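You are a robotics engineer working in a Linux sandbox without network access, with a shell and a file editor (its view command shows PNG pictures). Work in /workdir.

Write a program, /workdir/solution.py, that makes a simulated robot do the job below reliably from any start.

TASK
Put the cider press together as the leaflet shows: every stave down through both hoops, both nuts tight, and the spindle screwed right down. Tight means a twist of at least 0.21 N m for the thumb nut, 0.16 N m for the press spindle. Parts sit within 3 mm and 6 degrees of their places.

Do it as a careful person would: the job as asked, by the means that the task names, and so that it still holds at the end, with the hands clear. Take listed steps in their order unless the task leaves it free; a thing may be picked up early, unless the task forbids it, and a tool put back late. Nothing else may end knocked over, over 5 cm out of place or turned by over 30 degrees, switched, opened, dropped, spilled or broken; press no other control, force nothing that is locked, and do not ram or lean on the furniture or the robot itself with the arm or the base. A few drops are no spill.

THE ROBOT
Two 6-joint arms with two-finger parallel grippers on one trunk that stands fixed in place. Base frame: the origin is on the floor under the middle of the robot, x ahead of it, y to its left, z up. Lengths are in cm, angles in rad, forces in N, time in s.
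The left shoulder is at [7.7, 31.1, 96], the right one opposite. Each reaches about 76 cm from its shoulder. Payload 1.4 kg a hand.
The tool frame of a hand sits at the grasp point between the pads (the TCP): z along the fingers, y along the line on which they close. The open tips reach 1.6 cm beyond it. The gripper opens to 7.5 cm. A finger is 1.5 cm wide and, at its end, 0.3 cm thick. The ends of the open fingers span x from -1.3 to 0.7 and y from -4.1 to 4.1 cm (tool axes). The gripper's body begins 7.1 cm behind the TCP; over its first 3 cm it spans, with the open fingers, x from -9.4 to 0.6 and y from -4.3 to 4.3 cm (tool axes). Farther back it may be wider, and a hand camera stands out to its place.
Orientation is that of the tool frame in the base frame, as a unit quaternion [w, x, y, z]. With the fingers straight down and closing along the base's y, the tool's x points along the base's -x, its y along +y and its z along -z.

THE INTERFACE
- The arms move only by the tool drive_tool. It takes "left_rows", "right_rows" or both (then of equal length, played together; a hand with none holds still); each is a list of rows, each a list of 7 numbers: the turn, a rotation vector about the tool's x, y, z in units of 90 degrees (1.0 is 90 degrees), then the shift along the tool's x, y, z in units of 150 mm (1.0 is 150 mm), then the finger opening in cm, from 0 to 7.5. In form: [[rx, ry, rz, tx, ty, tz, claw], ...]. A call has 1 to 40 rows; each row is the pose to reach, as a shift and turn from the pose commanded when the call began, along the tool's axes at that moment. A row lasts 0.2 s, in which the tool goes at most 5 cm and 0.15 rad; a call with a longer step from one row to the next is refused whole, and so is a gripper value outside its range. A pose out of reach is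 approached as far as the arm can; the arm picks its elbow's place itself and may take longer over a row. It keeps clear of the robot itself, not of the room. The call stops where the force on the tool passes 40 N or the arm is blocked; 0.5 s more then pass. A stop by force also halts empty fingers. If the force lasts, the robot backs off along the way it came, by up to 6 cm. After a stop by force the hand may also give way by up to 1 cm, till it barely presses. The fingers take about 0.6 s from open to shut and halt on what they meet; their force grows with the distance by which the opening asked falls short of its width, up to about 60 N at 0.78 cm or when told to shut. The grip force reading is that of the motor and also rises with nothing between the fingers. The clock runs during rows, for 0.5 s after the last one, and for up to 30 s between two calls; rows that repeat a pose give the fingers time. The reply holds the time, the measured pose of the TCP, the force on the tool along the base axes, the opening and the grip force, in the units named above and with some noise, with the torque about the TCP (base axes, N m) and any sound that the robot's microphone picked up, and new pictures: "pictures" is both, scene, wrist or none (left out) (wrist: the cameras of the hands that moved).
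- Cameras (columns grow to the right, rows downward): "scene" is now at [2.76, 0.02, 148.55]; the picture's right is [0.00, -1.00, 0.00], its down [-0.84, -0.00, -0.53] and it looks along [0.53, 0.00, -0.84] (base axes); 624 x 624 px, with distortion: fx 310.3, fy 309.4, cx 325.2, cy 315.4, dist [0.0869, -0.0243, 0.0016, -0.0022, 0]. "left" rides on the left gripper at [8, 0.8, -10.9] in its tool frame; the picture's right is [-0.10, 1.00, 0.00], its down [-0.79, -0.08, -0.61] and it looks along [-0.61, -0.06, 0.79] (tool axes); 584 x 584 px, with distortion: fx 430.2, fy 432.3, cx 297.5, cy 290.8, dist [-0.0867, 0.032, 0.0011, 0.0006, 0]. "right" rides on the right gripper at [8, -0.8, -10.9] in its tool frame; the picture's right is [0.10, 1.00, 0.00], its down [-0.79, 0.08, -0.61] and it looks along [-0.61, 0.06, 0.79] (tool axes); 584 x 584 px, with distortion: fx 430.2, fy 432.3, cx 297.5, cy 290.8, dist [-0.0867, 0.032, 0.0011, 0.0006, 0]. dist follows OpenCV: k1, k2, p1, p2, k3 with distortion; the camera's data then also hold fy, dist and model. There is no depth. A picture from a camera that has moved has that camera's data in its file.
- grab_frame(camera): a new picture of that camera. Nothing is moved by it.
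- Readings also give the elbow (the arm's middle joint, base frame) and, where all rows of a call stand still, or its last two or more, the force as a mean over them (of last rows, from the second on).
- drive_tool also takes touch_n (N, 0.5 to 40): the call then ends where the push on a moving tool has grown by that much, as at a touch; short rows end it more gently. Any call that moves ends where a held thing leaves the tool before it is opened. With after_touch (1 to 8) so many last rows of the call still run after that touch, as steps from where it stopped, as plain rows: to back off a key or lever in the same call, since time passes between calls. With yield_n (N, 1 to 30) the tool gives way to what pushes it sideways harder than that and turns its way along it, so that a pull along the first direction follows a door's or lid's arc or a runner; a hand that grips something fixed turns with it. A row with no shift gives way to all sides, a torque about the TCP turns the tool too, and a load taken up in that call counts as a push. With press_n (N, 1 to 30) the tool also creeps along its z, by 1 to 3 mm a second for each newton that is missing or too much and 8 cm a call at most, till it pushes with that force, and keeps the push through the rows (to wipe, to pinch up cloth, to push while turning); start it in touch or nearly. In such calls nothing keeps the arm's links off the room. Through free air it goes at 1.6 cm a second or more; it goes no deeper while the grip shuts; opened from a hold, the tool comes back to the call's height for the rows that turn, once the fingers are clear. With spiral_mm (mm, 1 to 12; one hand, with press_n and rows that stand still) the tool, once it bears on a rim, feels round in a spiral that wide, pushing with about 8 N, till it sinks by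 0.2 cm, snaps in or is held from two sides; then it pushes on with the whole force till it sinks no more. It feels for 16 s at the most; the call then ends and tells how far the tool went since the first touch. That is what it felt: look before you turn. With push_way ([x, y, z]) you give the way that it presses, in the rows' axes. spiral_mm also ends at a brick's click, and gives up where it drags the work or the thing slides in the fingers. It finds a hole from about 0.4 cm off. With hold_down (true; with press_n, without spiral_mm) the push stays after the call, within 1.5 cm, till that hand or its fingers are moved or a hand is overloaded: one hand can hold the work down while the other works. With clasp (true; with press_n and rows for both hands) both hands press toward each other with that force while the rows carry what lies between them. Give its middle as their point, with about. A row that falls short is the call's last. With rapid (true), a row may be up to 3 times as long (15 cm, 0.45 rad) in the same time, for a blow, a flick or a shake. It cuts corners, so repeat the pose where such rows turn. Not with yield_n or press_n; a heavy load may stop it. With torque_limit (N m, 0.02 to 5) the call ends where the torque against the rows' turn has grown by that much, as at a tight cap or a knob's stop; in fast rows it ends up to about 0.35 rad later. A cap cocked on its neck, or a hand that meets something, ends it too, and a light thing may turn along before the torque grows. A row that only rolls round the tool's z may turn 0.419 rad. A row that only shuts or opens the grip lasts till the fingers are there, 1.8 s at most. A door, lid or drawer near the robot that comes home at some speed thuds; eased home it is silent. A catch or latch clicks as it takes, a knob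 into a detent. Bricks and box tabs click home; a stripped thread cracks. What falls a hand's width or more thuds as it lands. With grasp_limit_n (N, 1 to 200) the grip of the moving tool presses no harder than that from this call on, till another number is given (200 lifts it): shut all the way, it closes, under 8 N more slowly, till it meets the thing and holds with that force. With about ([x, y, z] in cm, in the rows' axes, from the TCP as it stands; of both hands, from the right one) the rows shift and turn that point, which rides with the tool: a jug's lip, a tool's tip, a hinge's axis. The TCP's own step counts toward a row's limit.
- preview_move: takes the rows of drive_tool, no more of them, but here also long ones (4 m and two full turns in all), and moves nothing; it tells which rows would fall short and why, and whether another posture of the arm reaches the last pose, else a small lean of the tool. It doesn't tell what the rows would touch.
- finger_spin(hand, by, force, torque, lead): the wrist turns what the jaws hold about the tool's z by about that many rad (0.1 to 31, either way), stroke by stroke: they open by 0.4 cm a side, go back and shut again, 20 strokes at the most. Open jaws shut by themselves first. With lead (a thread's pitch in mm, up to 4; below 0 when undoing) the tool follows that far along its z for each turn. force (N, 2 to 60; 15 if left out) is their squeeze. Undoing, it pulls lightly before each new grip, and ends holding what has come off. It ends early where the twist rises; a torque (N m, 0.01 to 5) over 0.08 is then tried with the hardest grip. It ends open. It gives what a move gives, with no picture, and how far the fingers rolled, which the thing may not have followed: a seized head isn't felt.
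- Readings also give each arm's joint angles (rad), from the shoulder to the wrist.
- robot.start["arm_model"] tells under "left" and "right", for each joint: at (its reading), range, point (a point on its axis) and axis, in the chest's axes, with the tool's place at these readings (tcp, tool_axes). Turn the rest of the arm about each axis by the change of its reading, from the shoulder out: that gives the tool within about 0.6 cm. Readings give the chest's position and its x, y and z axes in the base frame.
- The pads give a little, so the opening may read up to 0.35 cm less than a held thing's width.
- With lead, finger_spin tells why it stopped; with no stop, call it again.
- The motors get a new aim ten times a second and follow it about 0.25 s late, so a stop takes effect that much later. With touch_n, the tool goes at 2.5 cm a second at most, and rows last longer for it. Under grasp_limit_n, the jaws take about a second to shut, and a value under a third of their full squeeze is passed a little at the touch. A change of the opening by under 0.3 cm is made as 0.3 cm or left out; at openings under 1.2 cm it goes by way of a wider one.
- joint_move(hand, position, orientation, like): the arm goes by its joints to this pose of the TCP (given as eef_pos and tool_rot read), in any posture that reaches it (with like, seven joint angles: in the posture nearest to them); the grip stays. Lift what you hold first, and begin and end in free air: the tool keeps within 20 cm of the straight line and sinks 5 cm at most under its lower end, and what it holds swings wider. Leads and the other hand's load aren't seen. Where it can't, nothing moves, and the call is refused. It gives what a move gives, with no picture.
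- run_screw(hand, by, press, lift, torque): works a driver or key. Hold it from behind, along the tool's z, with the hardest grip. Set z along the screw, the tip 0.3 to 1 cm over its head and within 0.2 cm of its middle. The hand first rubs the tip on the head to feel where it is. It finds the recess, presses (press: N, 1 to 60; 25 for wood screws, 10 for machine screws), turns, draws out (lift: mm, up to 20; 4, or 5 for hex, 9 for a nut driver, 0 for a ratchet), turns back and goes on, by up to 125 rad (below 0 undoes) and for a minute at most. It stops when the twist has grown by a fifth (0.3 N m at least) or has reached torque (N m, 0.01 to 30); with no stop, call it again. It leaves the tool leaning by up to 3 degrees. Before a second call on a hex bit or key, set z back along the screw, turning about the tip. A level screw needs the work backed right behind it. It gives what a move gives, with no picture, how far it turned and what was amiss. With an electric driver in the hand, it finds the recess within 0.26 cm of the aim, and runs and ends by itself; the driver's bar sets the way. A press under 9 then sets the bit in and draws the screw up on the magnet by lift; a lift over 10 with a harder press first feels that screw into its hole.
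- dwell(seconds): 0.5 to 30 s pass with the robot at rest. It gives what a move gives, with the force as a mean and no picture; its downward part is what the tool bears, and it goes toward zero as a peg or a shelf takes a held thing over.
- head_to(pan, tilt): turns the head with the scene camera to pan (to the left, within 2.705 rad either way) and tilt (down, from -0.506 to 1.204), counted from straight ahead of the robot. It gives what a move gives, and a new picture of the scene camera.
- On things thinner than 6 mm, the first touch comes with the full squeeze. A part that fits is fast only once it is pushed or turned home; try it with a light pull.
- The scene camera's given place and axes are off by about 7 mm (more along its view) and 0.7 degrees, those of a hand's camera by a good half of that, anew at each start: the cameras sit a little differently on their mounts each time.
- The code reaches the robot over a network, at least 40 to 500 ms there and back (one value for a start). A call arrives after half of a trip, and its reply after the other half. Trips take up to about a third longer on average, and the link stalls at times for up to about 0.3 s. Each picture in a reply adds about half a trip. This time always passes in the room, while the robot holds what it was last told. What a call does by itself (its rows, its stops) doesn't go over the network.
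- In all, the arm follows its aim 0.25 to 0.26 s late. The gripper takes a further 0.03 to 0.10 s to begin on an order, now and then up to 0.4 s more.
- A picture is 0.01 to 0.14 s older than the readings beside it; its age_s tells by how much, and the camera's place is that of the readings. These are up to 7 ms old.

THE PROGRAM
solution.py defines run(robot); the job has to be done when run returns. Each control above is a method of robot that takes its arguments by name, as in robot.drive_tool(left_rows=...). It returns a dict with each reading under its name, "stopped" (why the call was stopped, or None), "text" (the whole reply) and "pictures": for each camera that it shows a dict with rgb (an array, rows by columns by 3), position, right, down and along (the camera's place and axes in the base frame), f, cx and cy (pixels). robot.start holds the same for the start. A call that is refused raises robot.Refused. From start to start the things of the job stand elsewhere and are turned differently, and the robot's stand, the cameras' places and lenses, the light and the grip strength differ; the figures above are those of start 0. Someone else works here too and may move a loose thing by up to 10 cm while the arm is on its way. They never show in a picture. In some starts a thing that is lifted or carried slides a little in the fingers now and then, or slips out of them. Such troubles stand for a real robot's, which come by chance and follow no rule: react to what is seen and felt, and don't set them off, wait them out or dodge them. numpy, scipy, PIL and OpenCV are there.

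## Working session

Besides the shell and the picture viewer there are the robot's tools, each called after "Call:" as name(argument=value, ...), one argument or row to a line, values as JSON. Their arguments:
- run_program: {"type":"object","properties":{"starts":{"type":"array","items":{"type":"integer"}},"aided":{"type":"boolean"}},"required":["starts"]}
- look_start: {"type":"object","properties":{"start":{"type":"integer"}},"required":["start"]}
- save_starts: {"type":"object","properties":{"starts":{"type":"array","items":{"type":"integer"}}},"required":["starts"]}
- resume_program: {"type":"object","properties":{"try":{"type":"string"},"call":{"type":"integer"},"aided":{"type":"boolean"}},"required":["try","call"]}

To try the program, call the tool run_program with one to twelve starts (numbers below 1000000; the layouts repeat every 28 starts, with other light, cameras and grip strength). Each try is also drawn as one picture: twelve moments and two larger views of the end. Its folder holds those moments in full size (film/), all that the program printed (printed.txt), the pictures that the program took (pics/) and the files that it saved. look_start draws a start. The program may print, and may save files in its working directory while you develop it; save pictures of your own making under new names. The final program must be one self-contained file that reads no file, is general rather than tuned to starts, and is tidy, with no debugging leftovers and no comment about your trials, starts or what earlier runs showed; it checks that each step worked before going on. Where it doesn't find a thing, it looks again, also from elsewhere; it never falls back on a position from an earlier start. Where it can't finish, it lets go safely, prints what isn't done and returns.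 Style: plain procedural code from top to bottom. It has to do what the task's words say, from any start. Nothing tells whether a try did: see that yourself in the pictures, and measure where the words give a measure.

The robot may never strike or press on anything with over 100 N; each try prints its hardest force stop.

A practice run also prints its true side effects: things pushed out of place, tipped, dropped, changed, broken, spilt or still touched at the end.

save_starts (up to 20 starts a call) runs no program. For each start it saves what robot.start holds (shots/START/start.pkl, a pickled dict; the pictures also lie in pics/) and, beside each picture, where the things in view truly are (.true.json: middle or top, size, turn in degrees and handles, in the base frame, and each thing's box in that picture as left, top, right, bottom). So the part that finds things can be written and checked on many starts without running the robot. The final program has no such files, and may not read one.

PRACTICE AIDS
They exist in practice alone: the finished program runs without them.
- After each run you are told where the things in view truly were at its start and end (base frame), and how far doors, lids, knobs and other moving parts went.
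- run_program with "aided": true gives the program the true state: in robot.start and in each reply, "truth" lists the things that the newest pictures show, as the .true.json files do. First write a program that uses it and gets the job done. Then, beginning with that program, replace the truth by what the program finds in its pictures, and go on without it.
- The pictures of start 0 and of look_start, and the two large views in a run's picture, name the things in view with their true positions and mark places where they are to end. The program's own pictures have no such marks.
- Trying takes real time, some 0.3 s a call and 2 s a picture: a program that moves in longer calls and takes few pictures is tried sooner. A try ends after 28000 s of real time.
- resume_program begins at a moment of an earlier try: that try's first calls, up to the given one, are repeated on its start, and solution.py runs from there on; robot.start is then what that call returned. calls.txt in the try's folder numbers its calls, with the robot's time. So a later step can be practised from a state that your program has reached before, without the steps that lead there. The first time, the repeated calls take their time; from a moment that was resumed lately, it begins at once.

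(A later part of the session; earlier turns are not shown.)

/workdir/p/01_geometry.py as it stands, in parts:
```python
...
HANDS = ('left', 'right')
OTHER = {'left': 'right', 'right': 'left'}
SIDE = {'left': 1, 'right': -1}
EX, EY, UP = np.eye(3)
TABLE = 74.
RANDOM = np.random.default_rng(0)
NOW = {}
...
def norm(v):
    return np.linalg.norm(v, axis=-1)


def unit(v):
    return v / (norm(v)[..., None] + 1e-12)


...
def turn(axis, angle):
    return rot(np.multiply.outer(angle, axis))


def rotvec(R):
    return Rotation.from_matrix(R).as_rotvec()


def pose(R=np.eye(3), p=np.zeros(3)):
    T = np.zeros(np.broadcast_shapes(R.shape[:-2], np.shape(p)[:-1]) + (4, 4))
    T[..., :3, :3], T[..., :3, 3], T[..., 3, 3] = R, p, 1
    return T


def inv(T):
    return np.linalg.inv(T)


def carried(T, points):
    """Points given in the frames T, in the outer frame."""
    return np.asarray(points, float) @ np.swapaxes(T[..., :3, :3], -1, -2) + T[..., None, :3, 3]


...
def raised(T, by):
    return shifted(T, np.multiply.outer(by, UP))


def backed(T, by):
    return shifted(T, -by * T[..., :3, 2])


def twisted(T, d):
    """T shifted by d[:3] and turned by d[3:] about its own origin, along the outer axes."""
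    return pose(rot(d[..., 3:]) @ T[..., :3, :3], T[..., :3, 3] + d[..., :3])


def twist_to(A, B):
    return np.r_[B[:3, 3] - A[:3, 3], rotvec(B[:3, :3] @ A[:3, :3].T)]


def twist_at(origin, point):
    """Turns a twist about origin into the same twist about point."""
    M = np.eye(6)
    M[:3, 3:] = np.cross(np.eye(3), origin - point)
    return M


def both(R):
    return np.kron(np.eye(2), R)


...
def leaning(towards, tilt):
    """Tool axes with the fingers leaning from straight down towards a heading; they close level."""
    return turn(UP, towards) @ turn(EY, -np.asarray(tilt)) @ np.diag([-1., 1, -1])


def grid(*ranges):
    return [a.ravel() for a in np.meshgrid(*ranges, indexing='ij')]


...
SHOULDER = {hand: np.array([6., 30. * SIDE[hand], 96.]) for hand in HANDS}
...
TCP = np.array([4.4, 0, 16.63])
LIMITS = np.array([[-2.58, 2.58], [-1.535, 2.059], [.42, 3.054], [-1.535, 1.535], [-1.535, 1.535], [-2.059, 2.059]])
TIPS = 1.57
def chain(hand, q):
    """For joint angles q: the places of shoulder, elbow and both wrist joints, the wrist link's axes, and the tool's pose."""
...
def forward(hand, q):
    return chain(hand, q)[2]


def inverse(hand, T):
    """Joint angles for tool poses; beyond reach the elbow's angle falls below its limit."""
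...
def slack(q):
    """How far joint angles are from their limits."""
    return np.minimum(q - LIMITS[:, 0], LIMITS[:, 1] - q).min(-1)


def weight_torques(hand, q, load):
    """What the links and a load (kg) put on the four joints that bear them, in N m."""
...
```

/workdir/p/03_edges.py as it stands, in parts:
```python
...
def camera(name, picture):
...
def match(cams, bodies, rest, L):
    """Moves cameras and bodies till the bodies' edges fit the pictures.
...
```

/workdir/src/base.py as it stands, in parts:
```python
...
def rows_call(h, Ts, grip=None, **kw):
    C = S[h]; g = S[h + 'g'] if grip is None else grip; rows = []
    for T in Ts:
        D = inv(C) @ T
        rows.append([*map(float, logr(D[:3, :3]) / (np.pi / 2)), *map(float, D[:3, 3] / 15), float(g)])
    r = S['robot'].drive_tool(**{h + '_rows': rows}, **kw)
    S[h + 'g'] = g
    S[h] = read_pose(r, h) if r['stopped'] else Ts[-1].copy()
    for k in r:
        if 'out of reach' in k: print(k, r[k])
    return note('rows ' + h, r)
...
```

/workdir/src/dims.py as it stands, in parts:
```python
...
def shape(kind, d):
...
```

```bash
cd /workdir; sed -i 's/\[-1.535, 1.535\], \[-1.535, 1.535\], \[-2.059, 2.059\]\])/[-1.535, 1.535], [-1.25, 1.25], [-2.059, 2.059]])/' p/01_geometry.py
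cat > p/04_belief.py <<'E'


# ---------------------------------------------------------------- what is believed about arms, cameras and things

# An arm's errors: of its base, its joints' zeros, their give under weight, the load, the tool, and a rest that wanders.
BASE, ZEROS, GIVE, LOAD, TOOL, WANDER = np.split(np.arange(29), [6, 12, 16, 17, 23])
AT = {'left': np.arange(29), 'right': 29 + np.arange(29), 'scene': 58 + np.arange(6)}
STATE = np.zeros(64)
COV = np.zeros((64 + 6 * 24,) * 2)
THINGS = []
PIVOT = pose(p=[45, 0, 80])
WANDERS = np.repeat([.06, .002], 3)
MOUNT = {hand: pose(turn(EY, -.6595) @ turn(UP, np.pi / 2), [8, .8 * SIDE[hand], -11]) for hand in HANDS}
for _hand in HANDS:
    MOUNT[_hand][:3, :3] = turn(UP, .0977 * SIDE[_hand]) @ MOUNT[_hand][:3, :3]


def spread(shift, angle, lift=None, lean=None):
    """Covariance of a twist; lift and lean, where given, hold for the height and for turns about level axes."""
    lift, lean = shift if lift is None else lift, angle if lean is None else lean
    return np.diag([shift, shift, lift, lean, lean, angle]) ** 2


def begin(robot):
    NOW.update(robot=robot, command={}, opening={}, calm={}, reading={}, walls=[], table=None)
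    THINGS.clear()
    COV[:], STATE[:] = 0, 0
    bases = np.r_[AT['left'][BASE], AT['right'][BASE]]
    COV[np.ix_(bases, bases)] = np.kron(np.ones((2, 2)), spread(.6, .009))
    COV[np.ix_(AT['scene'], AT['scene'])] = spread(.7, .012)
    for hand in HANDS:
        STATE[AT[hand][GIVE]] = .001, .0095, .0145, .0145
        COV[AT[hand], AT[hand]] += np.r_[[.25] * 3, [.004] * 3, [.015] * 3, .045, .045, .06, .002, .004, .007, .01, 0,
                                         [.08] * 3, [.004] * 3, WANDERS] ** 2
    take_readings(robot.start)
    for hand in HANDS:
        NOW['command'][hand], NOW['opening'][hand], NOW['calm'][hand] = NOW['reading'][hand], 7.5, 0


def take_readings(reply):
    NOW['reply'] = reply
    for hand in HANDS:
        T = pose(Rotation.from_quat(np.roll(reply[hand + '_tool_rot'], -1)).as_matrix(), reply[hand + '_eef_pos'])
        way = twist_to(NOW['reading'].get(hand, T), T)
        fade(hand, np.exp(-norm(way[:3]) / 12 - norm(way[3:]) / .8))
        NOW['reading'][hand] = T


def fade(hand, share):
    """Keeps only a share of what is known about an arm's wandering error."""
    at = AT[hand][WANDER]
    STATE[at] *= share
    COV[at] *= share
    COV[:, at] *= share
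    COV[at, at] += (1 - share ** 2) * WANDERS ** 2


def width(hand):
    return NOW['reply'][hand + '_gripper_width']


def droop(hand, q, x):
    return x[ZEROS] + np.insert(x[GIVE] * weight_torques(hand, q, x[LOAD][0]), [0, 4], 0, -1)


def tool(hand, x=None):
    """Where the tool truly is."""
    x = STATE[AT[hand]] if x is None else x
    q = inverse(hand, NOW['reading'][hand])
    T = twisted(PIVOT, x[BASE]) @ inv(PIVOT) @ forward(hand, q + droop(hand, q, x)) @ twisted(np.eye(4), x[TOOL])
    return twisted(T, x[WANDER])


def angles_for(hand, T):
    """The joint readings at which the tool truly is at T."""
    x = STATE[AT[hand]]
    bare = inverse(hand, PIVOT @ inv(twisted(PIVOT, x[BASE])) @ twisted(T, -x[WANDER]) @ inv(twisted(np.eye(4), x[TOOL])))
    return bare - droop(hand, bare - droop(hand, bare, x), x)


def ease(hand, T):
    return slack(angles_for(hand, T))


def tool_slopes(hand, point):
    """How the twist, about point, of what rides on a tool depends on the state."""
    x, H = STATE[AT[hand]], np.zeros((6, len(COV)))
    T = tool(hand)
    H[:, AT[hand]] = twist_at(T[:3, 3], point) @ np.transpose([twist_to(T, tool(hand, x + e)) for e in 1e-4 * np.eye(len(x))]) / 1e-4
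    return H


def new_thing(kind, T, cov):
    thing = dict(kind=kind, at=len(STATE) + 6 * len(THINGS) + np.arange(6), hand=None, on=None, seat=None)
    THINGS.append(thing)
    settle_thing(thing, T, cov)
    return thing


def settle_thing(thing, T, cov, on=None):
    """Believes a thing to be at T, forgetting all else about it; one that is on another shares that one's errors."""
    at = thing['at']
    COV[at], COV[:, at] = 0, 0
    if on:
        M = twist_at(on['T'][:3, 3], T[:3, 3])
        COV[at] = M @ COV[on['at']]
        COV[:, at] = COV[:, on['at']] @ M.T
    COV[np.ix_(at, at)] += cov
    thing.update(T=T, on=on)


def of_kind(kind):
    return [thing for thing in THINGS if thing['kind'] == kind]


def with_riders(thing):
    return [thing] + [rider for other in THINGS if other['on'] is thing for rider in with_riders(other)]


def held(hand):
    return next((thing for thing in THINGS if thing['hand'] == hand), None)


def where(thing):
    return tool(thing['hand']) @ thing['T'] if thing['hand'] else thing['T']


def doubt(thing, cov):
    """Allows for a thing having moved, together with all that is on it."""
    M = np.zeros((len(COV), 6))
    for other in with_riders(thing):
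        M[other['at']] = twist_at(thing['T'][:3, 3], other['T'][:3, 3])
    COV[:] += M @ cov @ M.T


def thing_slopes(thing):
    hand = thing['hand']
    H = tool_slopes(hand, where(thing)[:3, 3]) if hand else np.zeros((6, len(COV)))
    H[:, thing['at']] = both(tool(hand)[:3, :3]) if hand else np.eye(6)
    if thing['kind'] in ROUND:
        axis = where(thing)[:3, 2]
        H[3:] -= np.outer(axis, axis) @ H[3:]
    return H


def camera_pose(cam):
    if cam['name'] == 'scene':
        return cam['given'] @ twisted(np.eye(4), STATE[AT['scene']])
    return tool(cam['name']) @ MOUNT[cam['name']]


def camera_slopes(cam):
    if cam['name'] != 'scene':
        return tool_slopes(cam['name'], cam['T'][:3, 3])
    H = np.zeros((6, len(COV)))
    H[:, AT['scene']] = both(cam['T'][:3, :3])
    return H


def snap(name):
    cam = camera(name, NOW['robot'].grab_frame(camera=name)['pictures'][name])
    cam['T'] = camera_pose(cam)
    return cam


def hand_bodies(hand, T):
    jaws = {s: T @ pose(p=s * EY * width(hand) / 2) for s in (-1, 1)}
    return [(part[s], jaws[s]) for part in (FINGER, KNUCKLE) for s in (-1, 1)] + [(PALM[hand], T)]


def arm_bodies(hand):
    T = tool(hand)
    points, wrist, _ = chain(hand, inverse(hand, T))
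    ways = unit(np.diff(points[:3], axis=0))
    links = [pose(np.c_[np.cross(wrist[:, 1], way), wrist[:, 1], way], start) for start, way in zip(points, ways)]
    return hand_bodies(hand, T) + [(MODEL['wrist'], pose(wrist, points[3]))] + [(MODEL['link'], link) for link in links]


def bodies_of(things):
    return [(MODEL[thing['kind']], where(thing)) for thing in things]


def others_than(group):
    return [thing for thing in THINGS if not any(thing is member for member in group)]


def see(cams, group, least=.3):
    """Fits a group of things to fresh pictures and, if the first of them fits well enough, believes the result.

    Each thing's 'worth' then tells how well it fitted, or is None if too little of it showed.
    """
    for cam in cams:
        cam['T'] = camera_pose(cam)
    H = np.vstack([camera_slopes(cam) for cam in cams] + [thing_slopes(thing) for thing in group])
    blur = np.tile([.015, .015, .015, .0008, .0008, .0008], len(cams) + len(group))
    values, vectors = np.linalg.eigh(H @ COV @ H.T + np.diag(blur ** 2))
    still, arms = bodies_of(others_than(group)), {hand: arm_bodies(hand) for hand in HANDS}

    def rest(cam, T):
        if cam['name'] == 'scene':
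            return still + arms['left'] + arms['right']
        return still + arms[OTHER[cam['name']]] + hand_bodies(cam['name'], T @ inv(MOUNT[cam['name']]))[:5]

    u, told, points, worth = match(cams, bodies_of(group), rest, vectors * np.sqrt(values))
    for thing, n, w in zip(group, points, worth):
        thing['worth'] = w if n >= 10 else None
    trace_see(cams, group, points, worth, u)
    if (group[0]['worth'] or 0) < least:
        return False
    K = COV @ H.T @ (vectors / np.sqrt(values))
    change = K @ u
    COV[:] -= K @ (np.eye(len(u)) - np.linalg.inv(np.eye(len(u)) + told)) @ K.T
    COV[:] = (COV + COV.T) / 2
    STATE[:] += change[:len(STATE)]
    for thing in THINGS:
        thing['T'] = twisted(thing['T'], change[thing['at']])
    trace_belief(group)
    return True


def fit_mount(cams, start):
    """Finds how a hand's camera sits on its mount, from the open fingers in its pictures."""
    hand = cams[0]['name']
    bodies = hand_bodies(hand, np.eye(4))
    L = np.vstack([np.sqrt(spread(.35, .004))] * len(cams) + [np.zeros((12, 6))])
    u = match([dict(cam, T=start) for cam in cams], bodies[:2], lambda cam, T: bodies[2:], L)[0]
    MOUNT[hand] = twisted(start, L[:6] @ u)
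E
cat > p/05_moves.py <<'E'


# ---------------------------------------------------------------- keeping clear

def obstacles(skip=()):
    """The prisms of all that stands about, and the frames in which they are upright."""
    standing = [(BULK[thing['kind']], thing['T']) for thing in others_than(skip) if not thing['hand']]
    return prism_set(standing + NOW['walls'] + [(BULK['trunk'], np.eye(4))])


def prism_set(placed):
    prisms = np.vstack([p for p, _ in placed])
    frames = np.array([T @ pose(p=[x, y, (bottom + top) / 2]) for p, T in placed for x, y, bottom, top in p[:, :4]])
    half = np.c_[prisms[:, 4:6] + prisms[:, 6:7], (prisms[:, 3] - prisms[:, 2]) / 2]
    return dict(prisms=prisms, frames=frames, half=half, extent=(np.abs(frames[:, :3, :3]) @ half[..., None])[..., 0])


def gaps(points, radii, room, far=3.):
    """The gap between balls and the nearest prism of room, counted up to far."""
    P, r = points.reshape(-1, 3), np.broadcast_to(radii, points.shape[:-1]).ravel()
    gap = np.full(len(P), far)
    for prism, frame, half, extent in zip(room['prisms'], room['frames'], room['half'], room['extent']):
        near = np.flatnonzero(P[:, 2] - r < frame[2, 3] + extent[2] + far)
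        near = near[(np.abs(P[near, :2] - frame[:2, 3]) < extent[:2] + far + r[near, None]).all(1)]
        if len(near):
            local = np.abs((P[near] - frame[:3, 3]) @ frame[:3, :3])
            out = local[:, :2] - prism[4:6]
            side = norm(np.maximum(out, 0)) + np.minimum(out.max(1), 0) - prism[6]
            out = np.c_[np.maximum(side, -side - prism[7]), local[:, 2] - half[2]]
            gap[near] = np.minimum(gap[near], norm(np.maximum(out, 0)) + np.minimum(out.max(1), 0) - r[near])
    return gap.reshape(points.shape[:-1])


def arm_balls(hand, T, opening):
    """Balls that fill hand, wrist and forearm with the tool at the poses T."""
    balls = BALLS[hand]
    points, wrist, _ = chain(hand, inverse(hand, T))
    own = balls[:, :3] + np.multiply.outer(opening, balls[:, 4:] * EY / 2)
    joint = carried(pose(wrist, points[..., 3, :]), [[-6.3, 0, 0], [-3.5, 0, -6], [0, 0, -7.4]])
    forearm = points[..., 2:3, :] + (points[..., 1:2, :] - points[..., 2:3, :]) * np.linspace(.2, 1, 5)[:, None]
    return np.concatenate([carried(T, own), joint, forearm], -2), np.r_[balls[:, 3], 4, 3.3, 4, [4.2] * 5]


def clearance(hand, T, opening, room, cargo=None, partner=None):
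    """The least gap that the arm, and points that it carries, keep with the tool at the poses T."""
    points, radii = arm_balls(hand, T, opening)
    if cargo is not None:
        points, radii = np.concatenate([points, carried(T, cargo)], -2), np.r_[radii, np.zeros(len(cargo))]
    gap = np.minimum(gaps(points, radii, room), points[..., 2] - radii - TABLE).min(-1)
    if partner is not None:
        theirs, sizes = partner
        coarse = (radii > .9) | (np.arange(len(radii)) % 4 == 0)
        points, radii = points[..., coarse, :], radii[coarse]
        apart = norm(points)[..., None] ** 2 + norm(theirs) ** 2 - 2 * points @ theirs.T
        gap = np.minimum(gap, (np.sqrt(np.maximum(apart, 0)) - radii[:, None] - sizes).min((-1, -2)) - 2)
    return gap


def cargo_of(hand):
    thing = held(hand)
    return carried(thing['T'], SKIN[thing['kind']]) if thing else None


def as_partner(hand, poses=None):
    """Balls that fill an arm where it is, or at each of some poses."""
    poses = tool(hand)[None] if poses is None else poses
    points, radii = arm_balls(hand, poses, width(hand))
    coarse = (radii > .9) | (np.arange(len(radii)) % 4 == 0)
    points, radii = points[:, coarse].reshape(-1, 3), np.tile(radii[coarse], len(poses))
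    if held(hand):
        cargo = carried(poses, cargo_of(hand)).reshape(-1, 3)
        points, radii = np.vstack([points, cargo]), np.r_[radii, np.zeros(len(cargo))]
    return points, radii


def route(hand, goal, opening):
    """Tool poses between which the arm gets to goal by its joints without touching anything, or None."""
    start, room, cargo, partner = tool(hand), obstacles(), cargo_of(hand), as_partner(OTHER[hand])
    ends = np.array([start, goal])
    near_ends = np.minimum(clearance(hand, ends, opening, room, cargo, partner), 1.5) - .15
    vias = [raised(backed(T, back), up) for T in ends for back, up in ((0, 3), (0, 7), (0, 12), (0, 17), (5, 0), (5, 5), (10, 4), (7, 11))]
    middle = inverse(hand, ends)[:, 0]
    for count in (12, 60):
        towards = RANDOM.uniform(middle.min() - .3, middle.max() + .3, count)
        places = SHOULDER[hand] + turn(UP, towards)[:, :, 0] * RANDOM.uniform(26, 56, (count, 1)) + UP * RANDOM.uniform(2, 20, (count, 1))
        extra = pose(leaning(towards + RANDOM.normal(0, .5, count), RANDOM.uniform(.5, 1.3, count)), places)
        nodes = np.concatenate([np.array(vias), extra])
        nodes = nodes[ease(hand, nodes) > .03]
        nodes = np.concatenate([ends, nodes[clearance(hand, nodes, opening, room, cargo, partner) > 1.5]])
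        q = inverse(hand, nodes)
        cost = norm((q[:, None] - q) * [45, 35, 30, 22, 22, 22]) + 4
        free = set()
        while True:
            before = dijkstra(cost, indices=0, return_predecessors=True)[1]
            if before[1] < 0:
                break
            path = [1]
            while path[0]:
                path.insert(0, before[path[0]])
            for a, b in zip(path, path[1:]):
                if (a, b) not in free:
                    T = forward(hand, np.linspace(q[a], q[b], int(cost[a, b] / 1.5)))
                    away = norm(T[:, None, :3, 3] - ends[:, :3, 3])
                    if (clearance(hand, T, opening, room, cargo, partner) < np.minimum((near_ends + .2 * away).min(1), 1.5)).any():
                        cost[a, b] = cost[b, a] = 0
                        break
                    free.add((a, b))
            else:
                return nodes[path]
    return None


# ---------------------------------------------------------------- moving

def paced(at, step, angle=.13):
    """Poses at(0..1), a row apart, that start and end gently."""
    for n in range(1, 400):
        speed = np.minimum(np.minimum(np.arange(n), np.arange(n)[::-1]) + 1, 3)
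        T = at(np.r_[0, np.cumsum(speed) / speed.sum()])
        turns = norm(rotvec(T[1:, :3, :3] @ np.swapaxes(T[:-1, :3, :3], 1, 2)))
        if norm(np.diff(T[:, :3, 3], axis=0)).max() <= step and turns.max() <= angle:
            return list(T[1:])


def straight(A, B, step=1.5):
    return paced(lambda s: twisted(A, np.outer(s, twist_to(A, B))), step)


def rows_for(hand, commands, opening):
    D = inv(NOW['command'][hand]) @ commands
    return np.c_[rotvec(D[:, :3, :3]) / (np.pi / 2), D[:, :3, 3] / 15, np.full(len(D), opening)].tolist()


def play(commands, free=True, **options):
    """Plays commanded poses {hand: poses}. Returns why the robot stopped on the way, if it did."""
    for k in range(0, max(len(T) for T in commands.values()), 40):
        rows = {hand + '_rows': rows_for(hand, T[k:k + 40], NOW['opening'][hand]) for hand, T in commands.items()}
        reply = NOW['robot'].drive_tool(**rows, **options)
        take_readings(reply)
        stopped = reply['stopped'] or next((key for key in reply if 'out of reach' in key), None)
        for hand, T in commands.items():
            last = T[k:k + 40][-1]
            NOW['calm'][hand] = 0 if stopped else NOW['calm'][hand] + free
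            trust = 1 if stopped else free * max(1 / (NOW['calm'][hand] + 1), .12)
            NOW['command'][hand] = twisted(last, trust * twist_to(last, NOW['reading'][hand]))
        trace_play(commands, reply, stopped, options)
        if stopped:
            return stopped
    return None


def commands_for(hand, poses):
    """The commands that truly bring the tool to poses; they leave the present command in small steps."""
    T = np.concatenate([NOW['command'][hand][None], forward(hand, angles_for(hand, np.array(poses)))])
    return np.array([row for A, B in zip(T, T[1:]) for row in paced(lambda s: twisted(A, np.outer(s, twist_to(A, B))), 4.8, .147)])


def aimed(hand):
    """Where the tool would truly be if it were just where it was told to go."""
    return tool(hand) @ inv(NOW['reading'][hand]) @ NOW['command'][hand]


def glide(hand, goal, step=1.5, **options):
    """Moves the tool in a straight line."""
    return play({hand: commands_for(hand, straight(aimed(hand), goal, step) + [goal])}, **options)


def set_jaws(hand, opening, **options):
    NOW['opening'][hand] = opening
    return play({hand: np.array([NOW['command'][hand]] * 4)}, free=False, **options)


def park_poses(hand):
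    towards, out, high = grid(SIDE[hand] * np.array([.95, .6, .2, -.3]), [30, 25], [6, 12])
    return pose(leaning(towards, .45), SHOULDER[hand] + turn(UP, towards)[:, :, 0] * out[:, None] + UP * high[:, None])


def make_way(hand, partner):
    """Parks an arm if it is near balls that the other one is going to fill."""
    room, opening = obstacles(), width(hand)
    if clearance(hand, tool(hand), opening, room, partner=partner) >= min(clearance(hand, tool(hand), opening, room), 1.5):
        return
    poses = park_poses(hand)
    poses = poses[(ease(hand, poses) > .05) & (clearance(hand, poses, opening, room, partner=partner) > 1.5)]
    if not any(travel(hand, T, ask=False) for T in poses):
        raise RuntimeError('the arms are in each other\'s way')


def travel(hand, goal, opening=None, then=(), ask=True):
    """Takes the tool to goal round all obstacles, with room for the poses that it will then take. Tells whether it got there."""
    opening = NOW['opening'][hand] if opening is None else opening
    widest = width(hand) if held(hand) else max(opening, width(hand))
    if ask:
        make_way(OTHER[hand], as_partner(hand, np.array([goal, *then])))
    path = route(hand, goal, widest)
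    if path is None and ask and travel(OTHER[hand], park_poses(OTHER[hand])[0], ask=False):
        path = route(hand, goal, widest)
    if path is None:
        return False
    q = inverse(hand, path)
    poses = [T for a, b in zip(q, q[1:]) for T in paced(lambda s: forward(hand, a + np.outer(s, b - a)), 3.5 if held(hand) else 4.4)]
    NOW['opening'][hand] = opening
    return not play({hand: commands_for(hand, poses + [goal])})
E
cat > t1.py <<'E'
for f in ('01_geometry','02_shapes','03_edges','04_belief','05_moves'): exec(open(f'p/{f}.py').read())
import pickle
np.set_printoptions(precision=3,suppress=True)
st=pickle.load(open('shots/4/start.pkl','rb'))
class R: start=st
begin(R)
for h in HANDS:
    c=camera(h,st['pictures'][h]); print(twist_to(NOW['reading'][h]@MOUNT[h],c['given']))
    print(inverse(h,NOW['reading'][h]), st[h+'_joint angles'], twist_to(NOW['reading'][h],tool(h)), twist_to(forward(h,angles_for(h,tool(h))),NOW['reading'][h]))
print(len(BALLS['left']),{k:len(v) for k,v in SKIN.items()})
E
OMP_NUM_THREADS=1 python t1.py
```

```text
[-0.046  0.066  0.022 -0.002 -0.    -0.   ]
[-0.299  0.263  2.449  0.612 -0.222  0.035] [0.298, 0.262, 0.0, 2.449, 0.613, 1.791, -0.035] [-1.095  0.311 -0.277  0.007  0.027  0.   ] [ 0.005 -0.001  0.    -0.    -0.    -0.   ]
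[ 0.055  0.058 -0.021 -0.002  0.    -0.001]
[-0.536  0.088  1.733  1.314  0.008 -0.532] [-0.536, 0.089, 0.0, 1.731, 1.314, 1.58, -0.532] [-1.002  0.596 -1.118  0.027  0.045 -0.   ] [ 0.001 -0.001  0.    -0.    -0.    -0.   ]
97 {'pan': 360, 'hoop': 156, 'stave': 36, 'rack': 144, 'plunger': 94, 'sleeve': 32, 'nut': 20, 'beam': 86, 'spindle': 50, 'block': 60}
```

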